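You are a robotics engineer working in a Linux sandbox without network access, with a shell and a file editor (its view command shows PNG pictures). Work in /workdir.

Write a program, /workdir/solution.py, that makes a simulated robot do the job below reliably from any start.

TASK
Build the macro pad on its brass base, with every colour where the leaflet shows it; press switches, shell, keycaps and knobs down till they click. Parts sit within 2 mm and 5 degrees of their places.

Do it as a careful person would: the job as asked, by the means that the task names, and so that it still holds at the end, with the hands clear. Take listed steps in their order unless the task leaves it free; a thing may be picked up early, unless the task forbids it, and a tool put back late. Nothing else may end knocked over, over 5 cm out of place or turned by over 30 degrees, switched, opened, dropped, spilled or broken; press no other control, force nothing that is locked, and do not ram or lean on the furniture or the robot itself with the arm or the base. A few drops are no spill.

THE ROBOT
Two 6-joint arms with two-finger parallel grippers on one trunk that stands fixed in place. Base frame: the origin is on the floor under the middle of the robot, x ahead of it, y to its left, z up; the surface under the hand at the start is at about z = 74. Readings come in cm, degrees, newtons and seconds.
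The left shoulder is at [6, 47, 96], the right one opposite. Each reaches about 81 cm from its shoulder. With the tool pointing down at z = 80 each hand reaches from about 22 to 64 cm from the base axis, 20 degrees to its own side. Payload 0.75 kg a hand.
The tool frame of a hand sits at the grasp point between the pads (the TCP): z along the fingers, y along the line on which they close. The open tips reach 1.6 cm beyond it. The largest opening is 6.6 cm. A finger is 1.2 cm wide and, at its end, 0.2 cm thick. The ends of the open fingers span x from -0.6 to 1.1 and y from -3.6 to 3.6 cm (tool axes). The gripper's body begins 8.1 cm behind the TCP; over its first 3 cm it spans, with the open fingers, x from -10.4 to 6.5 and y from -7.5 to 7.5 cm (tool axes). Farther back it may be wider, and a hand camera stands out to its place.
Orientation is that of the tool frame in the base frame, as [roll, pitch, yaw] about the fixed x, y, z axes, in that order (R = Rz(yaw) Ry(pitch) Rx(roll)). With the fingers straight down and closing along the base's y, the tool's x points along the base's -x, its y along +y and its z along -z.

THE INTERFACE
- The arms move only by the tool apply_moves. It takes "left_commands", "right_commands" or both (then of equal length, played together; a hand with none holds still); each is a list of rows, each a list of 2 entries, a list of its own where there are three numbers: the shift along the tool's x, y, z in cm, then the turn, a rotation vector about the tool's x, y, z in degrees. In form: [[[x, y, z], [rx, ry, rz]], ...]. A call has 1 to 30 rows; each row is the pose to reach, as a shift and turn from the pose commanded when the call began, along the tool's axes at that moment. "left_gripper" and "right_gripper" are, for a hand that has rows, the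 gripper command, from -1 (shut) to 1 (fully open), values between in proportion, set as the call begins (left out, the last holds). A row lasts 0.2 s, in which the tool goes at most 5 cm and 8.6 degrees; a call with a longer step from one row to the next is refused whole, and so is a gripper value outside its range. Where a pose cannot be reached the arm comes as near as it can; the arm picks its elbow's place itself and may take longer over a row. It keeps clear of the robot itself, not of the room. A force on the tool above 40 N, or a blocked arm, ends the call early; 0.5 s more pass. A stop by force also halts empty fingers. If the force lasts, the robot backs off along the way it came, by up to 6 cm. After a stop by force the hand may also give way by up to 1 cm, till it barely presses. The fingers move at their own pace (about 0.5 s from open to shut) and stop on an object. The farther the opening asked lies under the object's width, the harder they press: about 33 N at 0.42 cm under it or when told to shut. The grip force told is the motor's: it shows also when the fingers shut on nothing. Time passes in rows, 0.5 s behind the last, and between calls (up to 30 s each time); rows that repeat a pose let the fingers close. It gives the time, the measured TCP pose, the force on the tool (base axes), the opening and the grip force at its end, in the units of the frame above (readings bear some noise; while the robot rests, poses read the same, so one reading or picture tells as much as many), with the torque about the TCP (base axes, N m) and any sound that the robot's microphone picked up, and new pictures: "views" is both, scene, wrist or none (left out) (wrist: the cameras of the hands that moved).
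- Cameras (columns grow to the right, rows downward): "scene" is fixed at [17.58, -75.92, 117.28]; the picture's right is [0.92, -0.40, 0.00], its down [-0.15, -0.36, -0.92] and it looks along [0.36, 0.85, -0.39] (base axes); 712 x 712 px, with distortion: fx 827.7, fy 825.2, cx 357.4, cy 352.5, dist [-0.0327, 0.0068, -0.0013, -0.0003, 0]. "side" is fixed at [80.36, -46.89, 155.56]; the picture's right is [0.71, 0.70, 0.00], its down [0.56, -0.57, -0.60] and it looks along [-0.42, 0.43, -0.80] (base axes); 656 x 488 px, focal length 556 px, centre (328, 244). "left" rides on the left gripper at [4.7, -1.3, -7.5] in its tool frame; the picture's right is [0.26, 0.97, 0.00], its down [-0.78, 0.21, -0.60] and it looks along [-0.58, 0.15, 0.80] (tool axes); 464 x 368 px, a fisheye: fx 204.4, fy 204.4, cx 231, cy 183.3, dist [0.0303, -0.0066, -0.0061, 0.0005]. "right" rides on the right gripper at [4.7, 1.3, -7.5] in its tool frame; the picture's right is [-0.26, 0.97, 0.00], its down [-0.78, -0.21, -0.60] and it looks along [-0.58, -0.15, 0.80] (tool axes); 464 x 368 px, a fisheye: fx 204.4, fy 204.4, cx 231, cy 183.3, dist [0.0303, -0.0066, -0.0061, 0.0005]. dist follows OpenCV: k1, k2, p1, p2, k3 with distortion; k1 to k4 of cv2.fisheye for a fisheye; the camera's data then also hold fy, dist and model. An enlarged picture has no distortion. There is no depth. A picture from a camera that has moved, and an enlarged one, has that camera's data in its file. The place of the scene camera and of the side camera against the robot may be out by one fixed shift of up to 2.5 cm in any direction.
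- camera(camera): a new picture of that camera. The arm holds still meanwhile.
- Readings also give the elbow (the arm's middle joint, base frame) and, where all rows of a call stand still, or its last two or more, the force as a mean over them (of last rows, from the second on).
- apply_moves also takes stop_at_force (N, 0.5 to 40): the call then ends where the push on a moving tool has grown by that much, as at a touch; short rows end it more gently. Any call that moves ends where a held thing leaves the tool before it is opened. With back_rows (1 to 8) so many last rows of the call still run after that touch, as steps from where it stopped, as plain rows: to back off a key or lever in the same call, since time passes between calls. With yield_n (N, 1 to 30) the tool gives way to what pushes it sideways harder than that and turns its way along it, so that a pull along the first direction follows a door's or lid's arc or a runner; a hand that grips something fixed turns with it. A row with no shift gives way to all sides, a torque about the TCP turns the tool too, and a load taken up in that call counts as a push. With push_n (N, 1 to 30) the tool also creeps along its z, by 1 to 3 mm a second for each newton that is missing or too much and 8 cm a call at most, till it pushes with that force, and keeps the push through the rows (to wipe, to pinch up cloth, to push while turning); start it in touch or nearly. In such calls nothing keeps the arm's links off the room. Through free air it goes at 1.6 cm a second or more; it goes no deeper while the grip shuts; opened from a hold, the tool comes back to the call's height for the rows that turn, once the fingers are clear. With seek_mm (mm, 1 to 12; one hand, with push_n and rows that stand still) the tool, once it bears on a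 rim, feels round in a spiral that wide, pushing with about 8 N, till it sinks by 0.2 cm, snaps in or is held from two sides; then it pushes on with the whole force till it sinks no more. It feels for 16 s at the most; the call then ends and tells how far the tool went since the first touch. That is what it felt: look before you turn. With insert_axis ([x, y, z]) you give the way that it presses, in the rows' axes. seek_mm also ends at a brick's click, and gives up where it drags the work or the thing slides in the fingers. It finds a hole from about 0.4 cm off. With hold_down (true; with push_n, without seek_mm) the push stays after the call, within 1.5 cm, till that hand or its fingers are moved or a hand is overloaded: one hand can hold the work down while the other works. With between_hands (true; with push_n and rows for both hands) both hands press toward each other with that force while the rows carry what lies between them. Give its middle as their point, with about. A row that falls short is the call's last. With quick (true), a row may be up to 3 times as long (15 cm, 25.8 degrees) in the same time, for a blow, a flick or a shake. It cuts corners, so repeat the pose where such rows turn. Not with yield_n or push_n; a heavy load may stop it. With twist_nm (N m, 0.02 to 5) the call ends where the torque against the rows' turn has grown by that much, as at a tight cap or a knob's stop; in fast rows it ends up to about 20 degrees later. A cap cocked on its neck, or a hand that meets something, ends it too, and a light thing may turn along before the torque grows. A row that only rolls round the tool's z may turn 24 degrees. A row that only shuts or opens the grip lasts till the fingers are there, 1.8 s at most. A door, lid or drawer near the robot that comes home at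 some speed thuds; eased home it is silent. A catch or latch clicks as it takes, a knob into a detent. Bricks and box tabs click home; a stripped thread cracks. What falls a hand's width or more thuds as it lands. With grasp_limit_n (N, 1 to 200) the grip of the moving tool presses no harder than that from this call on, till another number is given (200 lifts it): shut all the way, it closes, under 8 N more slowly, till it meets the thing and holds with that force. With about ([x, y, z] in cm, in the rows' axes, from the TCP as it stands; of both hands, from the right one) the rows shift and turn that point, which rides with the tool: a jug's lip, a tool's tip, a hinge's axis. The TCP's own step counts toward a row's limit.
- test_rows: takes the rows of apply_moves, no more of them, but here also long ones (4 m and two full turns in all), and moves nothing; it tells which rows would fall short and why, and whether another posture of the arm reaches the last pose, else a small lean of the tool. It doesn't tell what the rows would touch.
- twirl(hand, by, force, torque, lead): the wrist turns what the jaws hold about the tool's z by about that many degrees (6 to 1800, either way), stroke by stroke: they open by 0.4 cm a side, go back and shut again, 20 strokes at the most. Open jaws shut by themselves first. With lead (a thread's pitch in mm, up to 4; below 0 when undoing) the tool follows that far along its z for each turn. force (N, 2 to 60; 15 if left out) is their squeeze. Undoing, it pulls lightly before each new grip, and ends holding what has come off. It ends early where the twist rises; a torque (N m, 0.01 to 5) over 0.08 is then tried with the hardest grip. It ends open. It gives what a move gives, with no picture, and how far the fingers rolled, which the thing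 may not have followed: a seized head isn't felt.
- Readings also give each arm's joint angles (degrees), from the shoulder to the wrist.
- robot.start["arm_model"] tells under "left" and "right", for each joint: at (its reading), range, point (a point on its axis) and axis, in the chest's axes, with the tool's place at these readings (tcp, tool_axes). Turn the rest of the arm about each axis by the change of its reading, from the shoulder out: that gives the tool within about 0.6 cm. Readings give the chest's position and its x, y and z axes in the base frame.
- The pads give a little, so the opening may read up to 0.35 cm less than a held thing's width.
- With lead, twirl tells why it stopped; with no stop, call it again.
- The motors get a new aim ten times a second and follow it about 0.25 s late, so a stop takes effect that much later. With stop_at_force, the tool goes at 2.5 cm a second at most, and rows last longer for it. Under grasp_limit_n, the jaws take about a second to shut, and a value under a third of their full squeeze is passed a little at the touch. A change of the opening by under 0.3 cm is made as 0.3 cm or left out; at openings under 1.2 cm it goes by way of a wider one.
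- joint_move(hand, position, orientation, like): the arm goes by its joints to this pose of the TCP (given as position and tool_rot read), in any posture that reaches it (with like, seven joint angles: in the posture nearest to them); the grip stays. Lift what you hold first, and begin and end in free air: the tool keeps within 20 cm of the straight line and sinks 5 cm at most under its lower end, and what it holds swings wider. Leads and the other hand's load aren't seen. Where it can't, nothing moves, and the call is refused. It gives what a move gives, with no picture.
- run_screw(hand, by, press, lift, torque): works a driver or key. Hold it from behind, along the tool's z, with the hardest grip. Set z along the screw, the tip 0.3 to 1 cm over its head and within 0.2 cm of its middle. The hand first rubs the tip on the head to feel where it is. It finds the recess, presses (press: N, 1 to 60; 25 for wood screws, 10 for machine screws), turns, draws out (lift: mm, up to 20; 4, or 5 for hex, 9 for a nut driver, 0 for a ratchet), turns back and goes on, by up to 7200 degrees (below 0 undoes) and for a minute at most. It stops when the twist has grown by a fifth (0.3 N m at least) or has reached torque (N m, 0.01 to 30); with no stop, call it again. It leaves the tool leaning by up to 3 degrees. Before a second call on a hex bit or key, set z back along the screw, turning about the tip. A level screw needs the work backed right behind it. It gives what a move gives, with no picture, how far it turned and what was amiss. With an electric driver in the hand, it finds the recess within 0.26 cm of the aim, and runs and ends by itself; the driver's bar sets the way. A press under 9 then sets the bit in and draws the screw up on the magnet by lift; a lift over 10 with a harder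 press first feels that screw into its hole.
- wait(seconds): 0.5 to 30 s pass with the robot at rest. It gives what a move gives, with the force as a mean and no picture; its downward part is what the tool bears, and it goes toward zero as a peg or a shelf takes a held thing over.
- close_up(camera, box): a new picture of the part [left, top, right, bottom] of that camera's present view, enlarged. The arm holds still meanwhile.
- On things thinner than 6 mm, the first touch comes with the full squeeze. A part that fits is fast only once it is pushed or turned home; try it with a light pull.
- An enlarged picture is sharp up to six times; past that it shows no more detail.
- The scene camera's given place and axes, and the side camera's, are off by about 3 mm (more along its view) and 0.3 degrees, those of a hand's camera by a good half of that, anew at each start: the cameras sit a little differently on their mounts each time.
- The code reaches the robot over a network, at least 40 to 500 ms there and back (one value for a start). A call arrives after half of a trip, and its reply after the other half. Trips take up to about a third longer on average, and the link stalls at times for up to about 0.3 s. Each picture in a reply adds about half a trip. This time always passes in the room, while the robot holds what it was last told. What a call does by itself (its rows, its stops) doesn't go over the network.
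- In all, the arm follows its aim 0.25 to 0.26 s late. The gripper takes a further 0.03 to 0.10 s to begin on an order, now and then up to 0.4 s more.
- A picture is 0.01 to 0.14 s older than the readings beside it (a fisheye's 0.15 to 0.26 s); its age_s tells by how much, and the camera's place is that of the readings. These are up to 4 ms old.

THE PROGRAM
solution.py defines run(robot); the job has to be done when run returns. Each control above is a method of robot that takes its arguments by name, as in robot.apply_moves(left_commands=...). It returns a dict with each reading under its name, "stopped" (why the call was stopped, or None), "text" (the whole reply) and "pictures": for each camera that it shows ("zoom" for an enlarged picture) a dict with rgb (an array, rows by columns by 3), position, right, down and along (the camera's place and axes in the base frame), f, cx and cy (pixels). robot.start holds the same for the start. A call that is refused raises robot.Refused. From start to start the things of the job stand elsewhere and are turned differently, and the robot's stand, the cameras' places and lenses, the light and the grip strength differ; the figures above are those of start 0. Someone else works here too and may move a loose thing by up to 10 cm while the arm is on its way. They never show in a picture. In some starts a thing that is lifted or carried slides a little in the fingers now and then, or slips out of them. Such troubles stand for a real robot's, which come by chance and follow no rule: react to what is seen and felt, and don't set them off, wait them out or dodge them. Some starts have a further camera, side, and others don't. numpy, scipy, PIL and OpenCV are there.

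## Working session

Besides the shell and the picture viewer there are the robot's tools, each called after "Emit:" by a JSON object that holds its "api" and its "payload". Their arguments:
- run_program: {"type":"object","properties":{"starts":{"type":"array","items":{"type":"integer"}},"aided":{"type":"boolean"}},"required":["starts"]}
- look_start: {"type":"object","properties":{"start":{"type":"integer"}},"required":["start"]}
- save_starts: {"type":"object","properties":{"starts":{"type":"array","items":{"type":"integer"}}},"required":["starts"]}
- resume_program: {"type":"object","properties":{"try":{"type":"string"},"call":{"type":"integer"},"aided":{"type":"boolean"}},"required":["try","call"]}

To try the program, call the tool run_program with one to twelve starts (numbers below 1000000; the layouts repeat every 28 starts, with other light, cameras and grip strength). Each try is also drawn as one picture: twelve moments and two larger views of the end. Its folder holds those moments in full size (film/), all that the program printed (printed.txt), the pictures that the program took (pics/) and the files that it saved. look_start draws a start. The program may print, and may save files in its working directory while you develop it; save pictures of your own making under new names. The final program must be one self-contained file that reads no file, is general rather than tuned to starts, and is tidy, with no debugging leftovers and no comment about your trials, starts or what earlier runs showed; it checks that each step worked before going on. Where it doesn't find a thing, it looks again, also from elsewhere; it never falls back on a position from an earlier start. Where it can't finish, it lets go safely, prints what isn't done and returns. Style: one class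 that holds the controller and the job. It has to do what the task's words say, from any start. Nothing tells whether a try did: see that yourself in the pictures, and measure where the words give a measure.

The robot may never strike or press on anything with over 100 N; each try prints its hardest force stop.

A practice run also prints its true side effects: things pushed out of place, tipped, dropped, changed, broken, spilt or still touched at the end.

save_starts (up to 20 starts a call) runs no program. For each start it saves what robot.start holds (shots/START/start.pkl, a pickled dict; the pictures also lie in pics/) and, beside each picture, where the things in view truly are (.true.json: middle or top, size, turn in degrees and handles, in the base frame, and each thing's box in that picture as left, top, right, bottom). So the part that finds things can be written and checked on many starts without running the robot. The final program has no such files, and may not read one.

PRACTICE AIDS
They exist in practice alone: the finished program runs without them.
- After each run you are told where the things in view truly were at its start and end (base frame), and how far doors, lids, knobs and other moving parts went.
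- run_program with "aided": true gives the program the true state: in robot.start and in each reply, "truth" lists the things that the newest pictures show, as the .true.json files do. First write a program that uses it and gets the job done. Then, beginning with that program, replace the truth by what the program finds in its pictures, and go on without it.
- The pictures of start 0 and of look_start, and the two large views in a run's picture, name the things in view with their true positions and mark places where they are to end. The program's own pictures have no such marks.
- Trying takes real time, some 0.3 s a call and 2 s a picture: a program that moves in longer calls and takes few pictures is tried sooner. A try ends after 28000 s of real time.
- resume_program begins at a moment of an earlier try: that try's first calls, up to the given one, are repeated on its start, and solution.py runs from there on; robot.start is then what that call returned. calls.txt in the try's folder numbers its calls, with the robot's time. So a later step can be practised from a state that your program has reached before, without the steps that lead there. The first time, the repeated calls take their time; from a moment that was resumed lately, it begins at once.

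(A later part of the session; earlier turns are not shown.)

```bash
cd /workdir; sed -n 1,380p src/40_builder.py
```

```text
# ---------------------------------------------------------------- the job

TABLE = 74.0
TRAVEL = TABLE + 8.5
WORKPLACE = frame((28.4, -2.5, TABLE), (0, 0, -90))         # both hands reach the pad here, pointing down
LOOKOUTS = [(x, y) for x in (30, 43, 55) for y in (-6, 10, 25, 40)]     # of the left hand; the right one mirrors them
TIP = np.array([0.385, 0.0, 1.52])                          # middle of the fingertips in the tool frame
OPEN = 6.6
WRIST = 20.0                                                # how far the wrist lies behind the tool
REACH = 57.3                                                # farthest that a wrist works from its shoulder
TIPPINGS = [(0, 0, 0), (20, 0, 0), (-20, 0, 0), (0, 20, 0), (0, -20, 0)]
LEANS = (-30, -15, 0, 20, 45)                               # as far as the gripper's body stays off the table
UPRIGHT = 45                                                # a part that is tilted by more has tumbled
SURE = 0.47                                                 # the least score of a fit that finds a thing anew
TRIES = 6
AIM = frame((0.05, -0.02, 0))                               # nearer the shoulder, as a small part slides outward on a rim
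BODY = [(x, y, -6.9) for x in np.linspace(-10.4, 6.5, 7) for y in np.linspace(-7.5, 7.5, 6)]    # of the gripper

# A joint comes to rest this far (degrees) behind its command: the middle and half the width of its friction band.
LAG = np.array([-0.06, -1.15, -0.3, 0.0, 0.0, 0.0])
BAND = np.array([0.11, 1.25, 0.3, 0.15, 0.27, 0.2])
SAG = np.array([0, 0.028, 0, 0, 0, 0])                      # more for each centimetre that the arm stretches out
SHAKE = np.array([0.4, 0, 0, 0.8, 1.0, 0.8])
STIR = np.array([[0.45, 0, 0, 0, 0, 0], [0, 0, 0, 0, 1.2, 0]])
STIFFNESS = np.array([4.3, 4.3, 4.3, 2.1, 2.1, 2.1])        # N m per degree
SHOULDER, ELBOW, BEND, SPIN = 1, 2, 4, 5
PRECISION = np.array([0.015, 0.015, 0.2, 0.7, 0.7, 0.3])    # how nearly a fine step should meet its pose

Trouble = RuntimeError


def grasp(tips, turn, lean=0):
    """Tool pose with the fingertips at a point, the camera's side at a yaw, and the wrist leaning to that side."""
    return frame(tips, (0, 0, turn)) @ frame(turn=(0, lean, 0)) @ DOWN @ frame(-TIP)


def tipped(thing, pose, turn):
    """A pose turned about the thing's middle."""
    middle = frame((0, 0, thing.top / 2))
    return pose @ middle @ frame(turn=turn) @ inv(middle)


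def relabelled(part, pose):
    """A pose in which a part looks the same, with its x axis uppermost, or along the pad's if it stands upright."""
    spin = np.degrees(np.arctan2(pose[2, 1], pose[2, 0])) if tilt_of(pose) > 10 else yaw_of(WORKPLACE) - yaw_of(pose)
    return pose @ frame(turn=(0, 0, part.period * np.round(spin / part.period) if part.period else spin))


def better(fit_a, fit_b, factor):
    return fit_a.ok and fit_a.score > fit_b.score + 0.02 and (fit_a.evidence > factor * fit_b.evidence or not fit_b.ok)


def stance(thing, grip):
    """The pose that a thing takes in a grip: the fingers turn a small one flat to their faces."""
    slope = np.degrees(np.arcsin((thing.pose @ grip)[2, 1]))
    return tipped(thing, thing.pose, -thing.small * slope * unit(np.cross(grip[:3, 1], thing.pose[2, :3])))


def covers(thing, places, margin=0.0):
    """Whether places lie within a margin of a thing's outline, seen from above."""
    if thing.pose is None:
        return np.False_
    return (np.abs(apply(inv(levelled(thing.pose, 0)), places)[..., :2]) < np.add(thing.half, margin)).all(-1)


class PadBuilder:
    """Drags the base to where both hands reach it, builds the pad there, and puts pad and trays back.

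    One Kalman filter holds the places of all things and the error of each hand's readings. As that error
    changes with posture, the filter also remembers what it was when the working hand last stood over the pad.
    """

    def __init__(self, robot):
        self.robot = robot
        self.left, self.right = self.hands = [self.new_hand(name) for name in ("left", "right")]
        self.things = things_of_the_job()
        self.pad, self.case_tray, self.key_tray, *self.parts = self.things
        self.trays = self.case_tray, self.key_tray
        self.at_pad = SimpleNamespace(hand=None, error=np.zeros(6), looked=None)
        for k, item in enumerate([*self.hands, self.at_pad, *self.things]):
            item.block = slice(6 * k, 6 * k + 6)
        self.doubt = np.kron(np.eye(3 + len(self.things)), doubt_of(0.5, 3))
        self.mating = None
        self.read(robot.start)

    # ------------------------------------------------------------ readings and frames

    def new_hand(self, name):
        start = self.robot.start
        tool, eye = tool_of(start, name), view_of(start["pictures"][name])
        return SimpleNamespace(name=name, side=1 if name == "left" else -1, chain=chain_of(start, name),
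                               command=tool, rest=np.zeros(6), eye=eye, lens=inv(tool) @ eye.T,
                               mount=inv(tool) @ eye.T, error=np.zeros(6), looked=tool, white=None,
                               adrift=True, held=None, grip=None, hold=None, source=None)

    def read(self, reply):
        for hand in self.hands:
            hand.tool = tool_of(reply, hand.name)
            joints = np.array(reply[hand.name + "_joint angles"])[JOINTS]
            exact = backward(hand.chain, hand.tool, joints)
            hand.joints = joints if exact is None else exact
            hand.opening = reply[hand.name + "_gripper_width"]
        sounds = " ".join(line for line in reply["text"].splitlines() if line.startswith("heard"))
        if self.mating and ("snap" in sounds or "click" in sounds):
            self.mating.clicked = True

    def call(self, control, **arguments):
        try:
            reply = getattr(self.robot, control)(**arguments)
        except self.robot.Refused as refusal:
            raise Trouble(f"{control} was refused: {refusal}") from refusal
        if "left_position" in reply:
            self.read(reply)
        return reply

    def other(self, hand):
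        return self.right if hand is self.left else self.left

    def hand_for(self, thing):
        return self.right if thing.small or thing is self.key_tray else self.left

    @staticmethod
    def bearing(hand, p):
        out = p - hand.chain.points[SHOULDER]
        return frame(turn=(0, 0, np.degrees(np.arctan2(out[1], out[0]))))

    def corrected(self, hand, T, sign=1):
        """Where the tool truly is when it reads T; with sign -1, what it reads when it truly is at T."""
        out = frame(turn=apply(self.bearing(hand, T[:3, 3]), sign * hand.error[3:])) @ T
        out[:3, 3] = T[:3, 3] + sign * hand.error[:3]
        return out

    def where(self, hand):
        return self.corrected(hand, hand.tool)

    def posture(self, hand, goal):
        """Joint angles that put the tool truly at a pose, or None if it is out of reach."""
        goal = self.corrected(hand, goal, -1)
        waist = yaw_of(self.bearing(hand, goal[:3, 3]))
        spin = wrap(waist + 180 - yaw_of(goal))
        joints = backward(hand.chain, goal, np.array([-hand.side * waist, 30, 80, 0, 70, -hand.side * spin]))
        low, high = hand.chain.limits.T
        return joints if joints is not None and (low + 2 < joints).all() and (joints < high - 2).all() else None

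    def reaches(self, hand, goal):
        """Whether a hand can work at a pose, with room left for corrections."""
        if apart(apply(goal, (0, 0, -WRIST)), hand.chain.points[SHOULDER]) > REACH:
            return False
        joints = self.posture(hand, goal)
        return joints is not None and abs(joints[SPIN]) < 165 and joints[BEND] > 15 and self.keeps_clear(hand, goal)

    def keeps_clear(self, hand, goal):
        """Whether the arm stays off the robot's own body at a pose, and a little nearer."""
        if min(goal[0, 3], apply(goal, (0, 0, -WRIST))[0]) > 27:
            return True
        rows = rows_for(hand.command, [shifted(self.corrected(hand, goal, -1), (-0.8, 0, 0))])
        return "no clear posture" not in self.call("test_rows", **{hand.name + "_commands": rows})["text"]

    # ------------------------------------------------------------ moving

    def send(self, hand, aims, opening=None, rest=2, **options):
        """Leads the commanded pose through a list of joint angles, and lets the arm come to rest."""
        path, last = [], hand.command
        for aim in aims:
            T = forward(hand.chain, np.clip(aim, *(hand.chain.limits + (0.3, -0.3)).T))[0]
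            n = steps_for(last, T, 4.8, 8.3)
            path += [between(last, T, i / n) for i in range(1, n)] + [T]
            last = T
        path += [last] * rest
        if opening is not None:
            options[hand.name + "_gripper"] = float(np.clip(2 * opening / OPEN - 1, -1, 1))
        while path:
            options[hand.name + "_commands"] = rows_for(hand.command, path[:30])
            reply = self.call("apply_moves", **options)
            hand.command, path = path[:30][-1], path[30:]
            if reply["stopped"] or "out of reach" in reply["text"]:
                hand.command, hand.adrift = hand.tool, True
                raise Trouble(reply["stopped"] or f"the {hand.name} hand fell short")

    def slack(self, hand):
        """How far each joint's command leads it, from the middle of its friction band."""
        aim = backward(hand.chain, hand.command, hand.joints)
        return np.zeros(6) if aim is None else aim - hand.joints - LAG

    def follow(self, hand, path, **options):
        """Runs through joint angles, commanding each joint ahead by its friction and its sag."""
        def sag(joints):
            return SAG * (apart(forward(hand.chain, joints)[0][:3, 3], hand.chain.points[SHOULDER]) - 33)

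        way, aims = (self.slack(hand) + sag(hand.joints)) / BAND, []
        for last, joints in zip([hand.joints] + path, path):
            way = np.clip(way + (joints - last) / 0.05, -1, 1)
            aims.append(joints + LAG + way * BAND - sag(joints))
        self.send(hand, aims, **options)

    def line(self, hand, goal, step=2.0, **options):
        """Moves the tool straight to a pose, `step` cm at a time."""
        start, goal = hand.tool, self.corrected(hand, goal, -1)
        n, path = steps_for(start, goal, step, 3 * step), [hand.joints]
        for i in range(n):
            path.append(backward(hand.chain, between(start, goal, (i + 1) / n), path[-1]))
            if path[-1] is None:
                raise Trouble("a place is out of reach")
        self.follow(hand, path[1:], **options)

    def lowest(self, hand, tool):
        """The least height at which the tool may pass a place. A part is carried low, so that it can't fall far."""
        if not hand.held:
            return TRAVEL
        points = apply(tool, np.vstack([apply(hand.grip, hand.held.form.edges[::7, :3]), BODY, TIP]))
        tops = [covers(thing, points, 2.5) * (thing.pose[2, 3] + thing.top)
                for thing in (self.pad, *self.trays, *self.lying()) if thing.pose is not None]
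        return tool[2, 3] + 1.2 + (np.max(tops, 0).clip(TABLE + 1.2) - points[:, 2]).max()

    def swing(self, hand, goal, **options):
        """Moves the tool to a pose by its joints, starting and ending gently and not dipping on the way."""
        end = self.posture(hand, goal)
        if end is None:
            raise Trouble("a place is out of reach")
        n = int(np.ceil(np.max(np.abs(end - hand.joints) / (2.5, 2.5, 4, 5, 5, 5)))) + 1
        shares = (1 - np.cos(np.pi * np.arange(n + 1) / n)) / 2
        path = [hand.joints + share * (end - hand.joints) for share in shares]
        poses = np.array([forward(hand.chain, joints)[0] for joints in path])
        places = poses[:, :3, 3]
        if hand.held:
            least = [places[0, 2], *(self.lowest(hand, T) - hand.error[2] for T in poses[1:-1]), places[-1, 2]]
            places[1:-1, 2] = (least - 0.5 * np.linalg.norm(places[1:-1, None, :2] - places[:, :2], axis=2)).max(1)
        else:
            places[:, 2] = np.maximum(places[:, 2], np.interp(shares, (0, 1), places[[0, -1], 2]))
        exact = [backward(hand.chain, T, joints) for T, joints in zip(poses, path)]
        self.follow(hand, [rough if joints is None else joints for joints, rough in zip(exact, path)][1:], **options)

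    def rise(self, hand, by, step=0.7):
        """Goes straight up, or up and toward the shoulder where the arm is too stretched for that."""
        goal = shifted(self.where(hand), (0, 0, by))
        if self.posture(hand, goal) is None:
            goal = shifted(goal, apply(self.bearing(hand, goal[:3, 3]), (-0.4 * by, 0, 0)))
        self.line(hand, goal, step)

    def lift(self, hand):
        """Rises clear of everything round the tool."""
        for more in (0, 0.5, 1):
            short = self.lowest(hand, self.where(hand)) - self.where(hand)[2, 3]
            if short > 0.45:
                self.rise(hand, short + more, 1.5)

    def travel(self, hand, goal, **options):
        """Goes to a pose over the top of everything."""
        self.lift(hand)
        extra = max(self.lowest(hand, goal) - goal[2, 3], 0)
        self.swing(hand, shifted(goal, (0, 0, extra)), **options)
        if extra > 0.6:
            self.line(hand, goal, 1.5)

    def jump(self, hand, goal):
        """Goes to a pose in free air by the robot's own joint move, which also sets the commanded pose anew."""
        joints = self.posture(hand, goal)
        joints = hand.joints if joints is None else joints
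        goal = forward(hand.chain, joints + LAG)[0]
        angles = Rotation.from_matrix(goal[:3, :3]).as_euler("xyz", degrees=True)
        self.call("joint_move", hand=hand.name, position=goal[:3, 3].tolist(), orientation=angles.tolist(),
                  like=np.insert(joints, 2, 0).tolist())
        hand.command, hand.adrift = goal, False

    @staticmethod
    def parking(hand):
        return grasp((31, 33 * hand.side, TABLE + 17), 90 * hand.side)

    def park(self, hand):
        if np.linalg.norm(gap(hand.tool, self.parking(hand))[:3]) > 4:
            self.travel(hand, self.parking(hand))

    def fingers(self, hand, opening, **options):
        self.send(hand, [], opening=opening, rest=4, **options)

    def creep(self, hand, miss, shake=1.0):
        """Moves the tips one small step, never upward. The sticky elbow stays if it can, and a fading shake frees the wrist."""
        tool, rates = forward(hand.chain, hand.joints)
        rates[:3] += np.radians(np.cross(rates[3:].T, tool[:3, :3] @ TIP)).T
        miss, rates = miss / PRECISION, rates / PRECISION[:, None]
        step = step_without(ELBOW, rates, miss)
        if np.abs(miss - rates @ step).max() > 2:
            step = np.linalg.lstsq(rates, miss, rcond=None)[0]
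        if step[SHOULDER] < -0.1:
            step = step_without(SHOULDER, rates, miss)
        slack = np.where(SHAKE * shake > 0, hand.rest, self.slack(hand))
        if step[SHOULDER] > 0.05:
            slack[SHOULDER] = max(slack[SHOULDER], 0.55)
        else:
            step[SHOULDER], slack[SHOULDER] = 0, min(slack[SHOULDER], 0.3)
        aim = hand.joints + LAG + slack + step
        self.send(hand, [aim + SHAKE * shake * share for share in (1, -0.7, 0.4, 0)], rest=1)
        hand.rest += 0.3 * (shake == 1) * np.clip(self.slack(hand) - hand.rest, -0.35, 0.35)

    def miss(self, hand, goal):
        """Shift and turn that would take the fingertips to where they are with the tool at a pose."""
        return gap(self.where(hand) @ frame(TIP), goal @ frame(TIP))

    def lower(self, hand, goal, height=0.0, within=0.05, shake=1.0, step=0.3):
        """Lets the tool down till it stands at a height over a pose, or bears on something. Gives the height reached."""
        stalls = trims = 0
        for _ in range(25):
            miss = self.miss(hand, goal)
            above = -miss[2] - height
            trims += above < 0.08
            if stalls >= 2 or trims > 4 or (above < 0.08 and np.hypot(*miss[:2]) < within):
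                break
            drop = np.clip(above, 0, max(step, above / 2 * (shake == 1))) * (above > 0.08)
            z = hand.tool[2, 3]
            self.creep(hand, np.r_[0.9 * miss[:2], -drop, 0.7 * miss[3:]], shake)
            stalls = (stalls + 1) * (drop > 0 and z - hand.tool[2, 3] < 0.25 * drop)
        return -self.miss(hand, goal)[2]

    def align(self, hand, goal, height, within, sag):
        """Lowers the tool, and comes down anew whenever it ends up aside, or lower than it may sag."""
        for attempt in range(5):
            if attempt:
                self.rise(hand, 1.2)
            over = self.lower(hand, goal, height, within) - height
            if over > 0.3 or (over > -sag and np.hypot(*self.miss(hand, goal)[:2]) < within + 0.04):
                break
        return over

    def stir(self, hand, size):
        """Leads the tool round in small circles while it bears on something, so that a part finds its hole."""
        aim = hand.joints + LAG + self.slack(hand)
        angles = np.linspace(0, 6 * np.pi, 25)[1:-1]
        circles = size * np.sin(angles / 6) ** 0.5 * (np.cos(angles), np.sin(angles))
        self.send(hand, [*(aim + circles.T @ STIR), aim])

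    def bear(self, hand, force):
        """Pushes straight down from where the tool is: each joint is led ahead by its share of the load."""
        give = -np.degrees(forward(hand.chain, hand.joints)[1][2]) / 100 * force / STIFFNESS
        slack = self.slack(hand)
        lead = give + BAND * np.sign(give) * (np.abs(give) > 0.05)
        self.send(hand, [hand.joints + LAG + slack + (lead - slack) * share for share in (1 / 3, 2 / 3, 1)])

    def relax(self, hand):
        """Leads every joint to where it stands, so that the tool presses on nothing."""
        self.send(hand, [hand.joints + LAG])

    # ------------------------------------------------------------ measuring

    def picture(self, hand, box=None):
        """A view from a hand's camera, whole or enlarged, set at the camera's true place."""
        if box is None:
            view = view_of(self.call("camera", camera=hand.name)["pictures"][hand.name])
        else:
            view = view_of(self.call("close_up", camera=hand.name, box=[float(b) for b in box])["pictures"]["zoom"])
        view.reading = view.T @ inv(hand.lens)
        view.T = self.corrected(hand, view.reading) @ hand.mount
        return view

    def in_the_way(self, hand, thing=None):
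        """What may hide a thing, with a margin: the hand's fingers, what they hold, and large parts that lie about."""
        tool = self.where(hand)
        others = [(grown(finger_shape(max(hand.opening - 0.1, 0)), 0.03), tool)]
        if hand.held:
            others.append((grown(hand.held.form, 0.25 if not hand.held.small else 0.1), tool @ hand.grip))
        if thing is not None and not thing.rest:
            others += [(grown(part.form, 0.5), part.pose) for part in self.lying() if not part.small]
        return others

    def lying(self):
        """The parts that lie loose in known places."""
        return [part for part in self.parts if part.known and all(part is not hand.held for hand in self.hands)]

    def close_ups(self, hand, form, pose, others, margin, most=3):
        """Enlarged views that together show what the camera can see of a shape."""
        eye = hand.eye
        eye.T = self.where(hand) @ hand.mount
        pixels = seen_edges(eye, form, pose, others, 1.0).pixels
        if len(pixels) < 8:
            return []
        spare = margin * eye.f[0] / np.linalg.norm(pose[:3, 3] - eye.T[:3, 3])
        along = pixels[:, np.argmax(np.ptp(pixels, axis=0))]
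        count = int(min(most, np.ceil(np.ptp(along) / 130)))
        share = np.minimum((along - along.min()) / np.ptp(along) * count, count - 1).astype(int)
        size, views = np.array(eye.rgb.shape[1::-1]), []
        for k in np.unique(share):
```

```bash
cd /workdir; sed -n 380,720p src/40_builder.py
```

```text
        for k in np.unique(share):
            low, high = pixels[share == k].min(0), pixels[share == k].max(0)
            half = np.clip((high - low).max() / 2 + spare, 39, 110)
            middle = np.clip((low + high) / 2, half, size - half)
            views.append(self.picture(hand, np.r_[middle - half, middle + half]))
        return views

    def match(self, hand, thing, views, guesses, doubt, others):
        """The best fit of a thing to views from some first guesses; `ok` tells whether its shape and colour are there."""
        fits = [fit(views, thing.form, guess, doubt, others, seed) for seed, guess in enumerate(guesses)]
        if max(f.score for f in fits) < thing.good + 0.1:
            fits += [fit(views, thing.form, guesses[0], doubt, others, seed) for seed in (21, 22)]
        found = max(fits, key=lambda f: f.evidence)
        found.ok = found.score > thing.good
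        if found.ok and thing.small:
            colours = [each.colour for each in self.things if each.kind == thing.kind]
            found.ok = colour_seen(views, thing, found.pose, hand.white, others, colours) == thing.colour
        if not thing.period:
            found.pose = found.pose @ frame(turn=(0, 0, -yaw_of(inv(guesses[0]) @ found.pose)))
        return found

    def suppose(self, thing, pose, shift, turn):
        """Forgets what was known of a thing's place, for a new guess that may be off by about these amounts."""
        thing.pose = pose
        self.doubt[thing.block] = self.doubt[:, thing.block] = 0
        self.doubt[thing.block, thing.block] = doubt_of(shift, turn)

    def loosen(self, thing, shift, turn):
        """Allows for a thing having slid by about these amounts."""
        self.doubt[thing.block, thing.block] += doubt_of((shift, shift, 0), (0, 0, turn))

    def expect(self, hand, thing):
        """How all errors bear on where a hand's camera sees a thing, and the covariance of that."""
        way = gap(hand.looked, hand.tool)
        way = np.linalg.norm(way[:3]) + np.linalg.norm(way[3:5]) + abs(way[5]) / 10
        self.doubt[hand.block, hand.block] += doubt_of(0.018, 0.08) * way
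        hand.looked, p = hand.tool, self.where(hand)[:3, 3]
        effect = np.zeros((6, len(self.doubt)))
        effect[:, thing.block] = np.eye(6)
        effect[:, hand.block] = -lever(inv(thing.pose) @ frame(p))
        effect[:, hand.block][:, 3:] = effect[:, hand.block][:, 3:] @ self.bearing(hand, p)[:3, :3]
        glimpse = hand.held is not None and not hand.held.small
        noise = doubt_of(0.25, 1) if thing in self.trays else doubt_of(0.08, 0.6) if glimpse else doubt_of(0.02, 0.15)
        return effect, effect @ self.doubt @ effect.T + noise

    def learn(self, hand, thing, found):
        """Shares what a fit has shown between the hand's error and the places of the things."""
        effect, doubt = self.expect(hand, thing)
        gain = self.doubt @ effect.T @ np.linalg.inv(doubt)
        change = gain @ change_of(inv(thing.pose) @ found.pose)
        self.doubt -= gain @ (doubt - found.doubt) @ gain.T
        for each in *self.hands, self.at_pad:
            each.error += change[each.block]
        for each in self.things:
            if each.pose is not None:
                each.pose = each.pose @ frame(*change[each.block].reshape(2, 3))

    def copy_error(self, source, target):
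        """Hands on an estimate of a hand's error with all that is known about it."""
        target.error, target.looked = source.error.copy(), source.looked
        self.doubt[target.block] = self.doubt[source.block]
        self.doubt[:, target.block] = self.doubt[:, source.block]

    def measure(self, hand, thing, wary=True):
        """Looks closely at a thing where it should be. Tells whether it is there.

        A wary look also allows for a surprise: the thing shifted or tipped, or one key mistaken for the next.
        """
        (effect, doubt), others = self.expect(hand, thing), self.in_the_way(hand, thing)
        margin = 0.4 + 0.5 * wary + 2.5 * np.sqrt(doubt[:2, :2].max())
        views = self.close_ups(hand, thing.form, thing.pose, others, margin)
        found = self.match(hand, thing, views, [thing.pose], doubt, others)
        if wary and thing.small:
            guesses = [tipped(thing, found.pose, turn) for turn in TIPPINGS]
            wide = self.match(hand, thing, views, guesses, doubt_of(0.25, (4, 4, 2)), others)
            if better(wide, found, 1.04):
                found = wide
                self.suppose(thing, found.pose, 5, 30)
        elif wary:
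            loose, surprise = thing.rest > 0, np.zeros_like(self.doubt)
            surprise[hand.block, hand.block] = doubt_of(0.15, 0.8)
            surprise[thing.block, thing.block] = doubt_of((0.5, 0.5, 0.2 * loose), (3 * loose, 0.7 * loose, 2))
            steps = (0,) if thing in self.trays else (0, -PITCH, PITCH)
            guesses = [pose @ frame((x, 0, 0)) for pose in (found.pose, thing.pose) for x in steps]
            wide = self.match(hand, thing, views, guesses, doubt + effect @ surprise @ effect.T, others)
            if better(wide, found, 1.15):
                found = wide
                self.doubt += surprise
        if found.ok:
            self.learn(hand, thing, found)
        return found.ok

    def insist(self, hand, thing, wary=True):
        thing.known = self.measure(hand, thing, wary)
        if not thing.known:
            raise Trouble(f"the {thing.name} isn't where it was")

    def measure_grip(self, hand):
        """Finds how the held part sits in the fingers, between which it may have slid or swung."""
        tool, part = self.where(hand), hand.held
        others = self.in_the_way(hand)[:1]
        views = self.close_ups(hand, part.form, tool @ hand.grip, others, 0.7, 2)
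        for view in views:
            view.T = tool @ hand.mount
        found = self.match(hand, part, views, [tool @ hand.grip], doubt_of((0.15, 0.1, 0.2), (1.3, 2, 1.3)), others)
        if found.score < part.good + 0.08:
            swung = [tool @ frame(TIP) @ frame(turn=(0, by, 0)) @ frame(-TIP) @ hand.grip for by in (0, -12, 12, -24, 24)]
            wide = self.match(hand, part, views, swung, doubt_of((0.4, 0.1, 0.4), (2, 6, 2)), others)
            found = wide if wide.score > found.score + 0.04 else found
        if not found.ok:
            raise Trouble(f"the {part.name} doesn't sit in the fingers as it should")
        hand.grip = inv(tool) @ found.pose

    def find_fingers(self, hand):
        """Learns how the camera sits on the hand from the outline of the fingers."""
        self.fingers(hand, 3.0)
        view = self.picture(hand, (140, 90, 324, 274))
        found = fit([view], finger_shape(hand.opening), view.T @ inv(hand.mount), doubt_of(0.2, 0.2))
        if found.score > 0.35:
            hand.mount = inv(found.pose) @ view.T

    # ------------------------------------------------------------ finding

    def look_out(self, hand, middle, distance=32):
        """A whole view with a point of the table in the part that the fingers leave free, if the arm gets there."""
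        for lean in (10, 20, 30, 40):
            goal = self.bearing(hand, middle) @ grasp((0, 0, 0), 180, lean)
            goal[:3, 3] = middle - goal[:3, :3] @ (hand.mount[:3, 3] + (-distance / 8, 0, distance))
            joints = self.posture(hand, goal)
            if joints is not None and joints[ELBOW] > 25 and self.keeps_clear(hand, goal):
                self.park(self.other(hand))
                self.travel(hand, goal, opening=None if hand.held else OPEN)
                view = self.picture(hand)
                hand.white = table_tone(view, middle, self.in_the_way(hand))
                return view
        return None

    def footing(self, thing, p):
        """How high above the table a thing would lie at a place."""
        if thing.rest and covers(self.pad, p):
            return thing.seat
        on_tray = any(tray.pose is None or covers(tray, p) for tray in self.trays)
        return thing.rest if on_tray else min(thing.rest, 0.2)

    def confirm(self, hand, thing, guess):
        """Checks a sighting in enlarged views, every way round that the thing may lie, and notes its place."""
        def suppose(pose):
            stands = not thing.rest
            tilt = 0.05 if stands else 1 if thing.small else 3
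            self.suppose(thing, levelled(pose, guess[2, 3]), (5, 5, 0.02 if stands else 0.5), (tilt, tilt, 10))

        ray = guess[:3, 3] - (self.where(hand) @ hand.mount)[:3, 3]
        guess = shifted(guess, ray / ray[2] * (TABLE + self.footing(thing, guess[:3, 3]) - guess[2, 3]))
        suppose(guess)
        prior, others = self.expect(hand, thing)[1], self.in_the_way(hand, thing)
        views = self.close_ups(hand, thing.form, guess, others, 1.5)
        turns = {self.case_tray.kind: (0, 90), "board": (0, 180), "plate": (0, 180), "shell": (0, 180)}
        fits = []
        for turn in turns.get(thing.kind, (0,)):
            pose = guess @ frame(turn=(0, 0, turn))
            if thing is self.pad or 0 < thing.period < 360:
                period = min(thing.period, 180)
                pose = pose @ frame(turn=(0, 0, period * np.round(wrap(yaw_of(WORKPLACE) - yaw_of(pose)) / period)))
            elif not thing.period:
                pose = frame(pose[:3, 3]) @ frame(turn=turn_of(WORKPLACE))
            ray = apply(inv(pose), hand.eye.T[:3, 3])
            aside = 1.0 if thing in self.trays else 0.3
            doubt = doubt_of((aside, aside, 0.05), (*np.sqrt(prior.diagonal()[3:5]), 6 if thing.small else 2))
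            doubt[:3, :3] += np.outer(ray, ray) / ray[2] ** 2 * prior[2, 2]
            fits.append(self.match(hand, thing, views, [pose], doubt, others))
        found = max(fits, key=lambda f: f.score)
        found.ok &= found.score > SURE
        if found.ok:
            suppose(found.pose)
            self.learn(hand, thing, found)
        return found.ok

    def look_around(self, hand, near):
        """Gives views, each with its middle: one round a point, and then one from each lookout, the nearest first."""
        lookouts = sorted([(x, hand.side * y) for x, y in LOOKOUTS], key=lambda p: apart(p, near))
        for middle in [np.array([*p[:2], TABLE]) for p in [near] + lookouts]:
            view = self.look_out(hand, middle)
            if view is not None:
                yield view, middle

    def search(self, hand, things, near):
        """Looks for things that lie the right way up."""
        if all(thing.known for thing in things):
            return
        for view, middle in self.look_around(hand, near):
            seen = [(score, thing, inv(view.T) @ pose) for thing in things if not thing.known
                    for score, pose in sightings(view, thing, middle, hand.white, self.in_the_way(hand))]
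            for _, thing, pose in sorted(seen, key=lambda sighting: (sighting[1] in self.trays, -sighting[0])):
                pose, last = self.corrected(hand, view.reading) @ hand.mount @ pose, thing.pose
                if not thing.known and not (thing.rest and self.lying_at(pose, thing.small)):
                    thing.known = self.confirm(hand, thing, pose)
                    thing.pose = thing.pose if thing.known else last
            if all(thing.known for thing in things):
                return

    def lying_at(self, pose, small):
        """The small or large parts that are held to lie at a place."""
        return [part for part in self.lying() if part.small == small and apart(part.pose[:3, 3], pose[:3, 3]) < 1.2]

    def room(self, points, thing):
        """About how far points keep off the table, and off all known things but one."""
        around = [each for each in (self.pad, *self.trays, *self.lying()) if each.known and each is not thing]
        return min([points[:, 2].min() - TABLE] + [clearance(each.form, apply(inv(each.pose), points)) for each in around])

    def examine(self, hand, part, sighting):
        """Tries a small part on all its sides against a sighting. Notes its place, unless that is some other part's."""
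        eye, others = (self.where(hand) @ hand.mount)[:3, 3], self.in_the_way(hand)
        ray = apply(sighting, (0, 0, part.face)) - eye
        middles = [eye + ray / ray[2] * (TABLE + height - eye[2]) for height in np.arange(5.5, 0.5, -0.2)]
        middle = next((p for p in middles if self.room(p - [(0, 0, 0.6)], part) < 0), middles[-1])
        views = self.close_ups(hand, part.form, frame(middle - (0, 0, part.top / 2)), others, 1.2)
        guess = relabelled(part, fit_anyhow(views, part, middle, ray, others).pose)
        found = self.match(hand, part, views, [guess], doubt_of(0.2, 3), others)
        if not found.ok or found.score < SURE:
            return
        fitted = [(each, self.pad.pose @ each.place) for each in self.things if each.small and each not in self.parts]
        for rival, pose in fitted + [(each, each.pose) for each in self.lying() if each.small]:
            if apart(pose[:3, 3], middle) < 1.8:
                guess = frame((*(middle - ray / ray[2] * (middle[2] - pose[2, 3] - rival.top / 2))[:2], pose[2, 3]), turn_of(pose))
                other = self.match(hand, rival, views, [guess], doubt_of(0.3, 3), others)
                if other.ok and other.score > SURE and 1.5 * other.evidence > found.evidence:
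                    return
        for mistaken in self.lying_at(found.pose, True):
            mistaken.known = False
        self.suppose(part, found.pose, 5, 30)
        self.learn(hand, part, found)
        part.known = True

    def track_down(self, hand, part, near):
        """Looks for a small part however it lies, going close to each spot of its colour."""
        visited = []
        for view, middle in self.look_around(hand, near):
            for _, pose in sightings(view, part, middle, hand.white, self.in_the_way(hand)):
                spot = np.array([*pose[:2, 3], TABLE])
                close = all(apart(spot, p) > 1.5 for p in visited) and self.look_out(hand, spot, 18)
                if close:
                    visited.append(spot)
                    for _, sighting in sightings(close, part, spot, hand.white, self.in_the_way(hand), 2, 2.5):
                        self.examine(hand, part, sighting)
                        if part.known:
                            return

    def find(self, hand, thing):
        """Makes sure that a thing's place is known."""
        near = (50, 20 * hand.side * (thing is not self.pad)) if thing.pose is None else thing.pose[:3, 3]
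        if thing is self.pad and not thing.known:
            self.at_pad.hand = None
        for seeker in hand, self.other(hand):
            if not thing.known and not (seeker.held and seeker is not hand):
                if thing.small:
                    self.track_down(seeker, thing, near)
                else:
                    self.search(seeker, [thing], near)
        if not thing.known:
            raise Trouble(f"the {thing.name} is nowhere to be seen")

    # ------------------------------------------------------------ gripping

    def holds(self, hand, thing):
        """The ways to hold a thing, each as a cost, the tool's pose in the thing's frame and the width between the fingers."""
        turn, (hx, hy) = 90 + 90 * hand.side, thing.half
        if thing is self.pad:
            return [(0.01 * (along + lean), grasp((-hand.side * along, 0, thing.tips), turn, lean), 2 * hy)
                    for along in (0, 4, 7) for lean in (0, 10, 18, 26)]
        if thing in self.trays:
            rim = [(0.02 * abs(x), grasp((x, 0.15 - hy, thing.tips), turn), 0.3) for x in range(-8, 9)]
            rails = [(0.1 + 0.002 * abs(y), grasp((x, y, thing.tips), -90), 0.6) for x in (-5, 5) for y in range(-9, 5)]
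            return rim + rails * (thing is self.case_tray)
        if thing.small:
            return [(0.3 * higher + abs(wrap(spin)) / 2000, grasp((0, 0, thing.tips + higher), spin), 2 * hy)
                    for spin in range(0, 360, thing.period or 30) for higher in (0, 0.2, 0.35)
                    if tilt_of(thing.pose) < UPRIGHT]
        return [(0.01 * abs(along) + 0.3 * higher + flip / 9000, grasp((along, 0, thing.tips + higher), turn + flip), 2 * hy)
                for along in (0, -1.5, 1.5, -3, 3) for higher in (0, 0.2, 0.35) for flip in (0, 180)]

    @staticmethod
    def rescues(part):
        """Holds from above on a small part however it lies, the cheaper the nearer they let it be turned to upright."""
        holds = []
        for spin in range(0, 360, part.period or 30):
            middle = frame((0, 0, part.top / 2), (0, 0, spin))
            up = (part.pose @ middle)[2]
            tilt = np.degrees(np.arctan2(-up[0], up[2]))
            for lean in LEANS:
                left = min(abs(wrap(tilt + end - lean)) for end in LEANS)
                holds += [(max(left, 25) / 200 + abs(lean) / 1000 + 0.3 * higher,
                           middle @ frame(turn=(0, -tilt, 0)) @ grasp((0, 0, higher - 0.3), 0, lean), 2 * part.half[1])
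                          for higher in (0, 0.2)]
        return holds

    def choose_hold(self, hand, thing, holds, goal=None):
        """The hold that leaves the hand most clear of other things, within reach here and at a goal, or None."""
        sunk = thing.small * min(self.room(apply(thing.pose, thing.form.edges[::5, :3]), thing), 0)
        ranked = []
        for cost, grip, width in holds:
            opening, slope = min(width + (1.2 if width > 1 else 2.2), OPEN), abs((thing.pose @ grip)[2, 1])
            tips = [TIP + (x * (0.5 + 0.35 * up), side * y, -up) for x in (-1, 0, 1) for side in (-1, 1)
                    for up in (0, 0.8, 1.6, 2.4) for y in np.linspace(width / 2 + 0.1, opening / 2 + 0.2 + 0.45 * up, 4)]
            if slope < 0.6:
                points = apply(stance(thing, grip) @ grip, tips + BODY) - (0, 0, sunk)
                clear = min(self.room(points, thing), 0.25 if width > 1 else 1.0)
                ranked.append(SimpleNamespace(cost=cost + slope - clear, grip=grip, width=width, opening=opening))
        for hold in sorted(ranked, key=lambda hold: hold.cost):
            if self.reaches(hand, stance(thing, hold.grip) @ hold.grip) and (thing.small or self.reaches(hand, goal @ hold.grip)):
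                return hold
        return None

    def seize(self, hand, thing, hold):
        """Brings the fingers round a thing, looking at it twice on the way down, and shuts them."""
        def goal(height=0.0):
            return shifted(stance(thing, hold.grip) @ hold.grip, (0, 0, height))

        if hold is None:
            raise Trouble(f"the {thing.name} is out of reach")
        clear, tray = max(thing.top - thing.tips, 0), thing in self.trays
        self.park(self.other(hand))
        self.travel(hand, goal(clear + 2.5 + 6 * tray), opening=hold.opening)
        self.loosen(thing, 0.2, 0.5)
        self.insist(hand, thing)
        if tray or apart(self.where(hand)[:3, 3], goal()[:3, 3]) > 0.5:
            self.line(hand, goal(clear + 2), 0.6)
        self.lower(hand, goal(), clear + 0.6, 0.2)
        if not tray:
            self.insist(hand, thing, wary=tilt_of(thing.pose) > UPRIGHT)
        if self.align(hand, goal(), 0, 0.08, 0.15) > 0.4:
            raise Trouble(f"the fingers don't get round the {thing.name}")
        self.fingers(hand, 0, grasp_limit_n=thing.squeeze)
        if not max(hold.width - 0.4, 0.1) < hand.opening < hold.width + 0.15:
            thing.known = False
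            raise Trouble(f"the grip on the {thing.name} missed")
        spin = thing.small * np.degrees(np.arctan2(hold.grip[0, 1], -hold.grip[1, 1]))
        hand.held, hand.hold = thing, hold
        hand.grip = inv(self.where(hand)) @ stance(thing, hold.grip) @ frame(turn=(0, 0, spin))
        if hand.source is None or not covers(self.pad, thing.pose[:3, 3]):
            hand.source = hand.tool @ hand.grip
```

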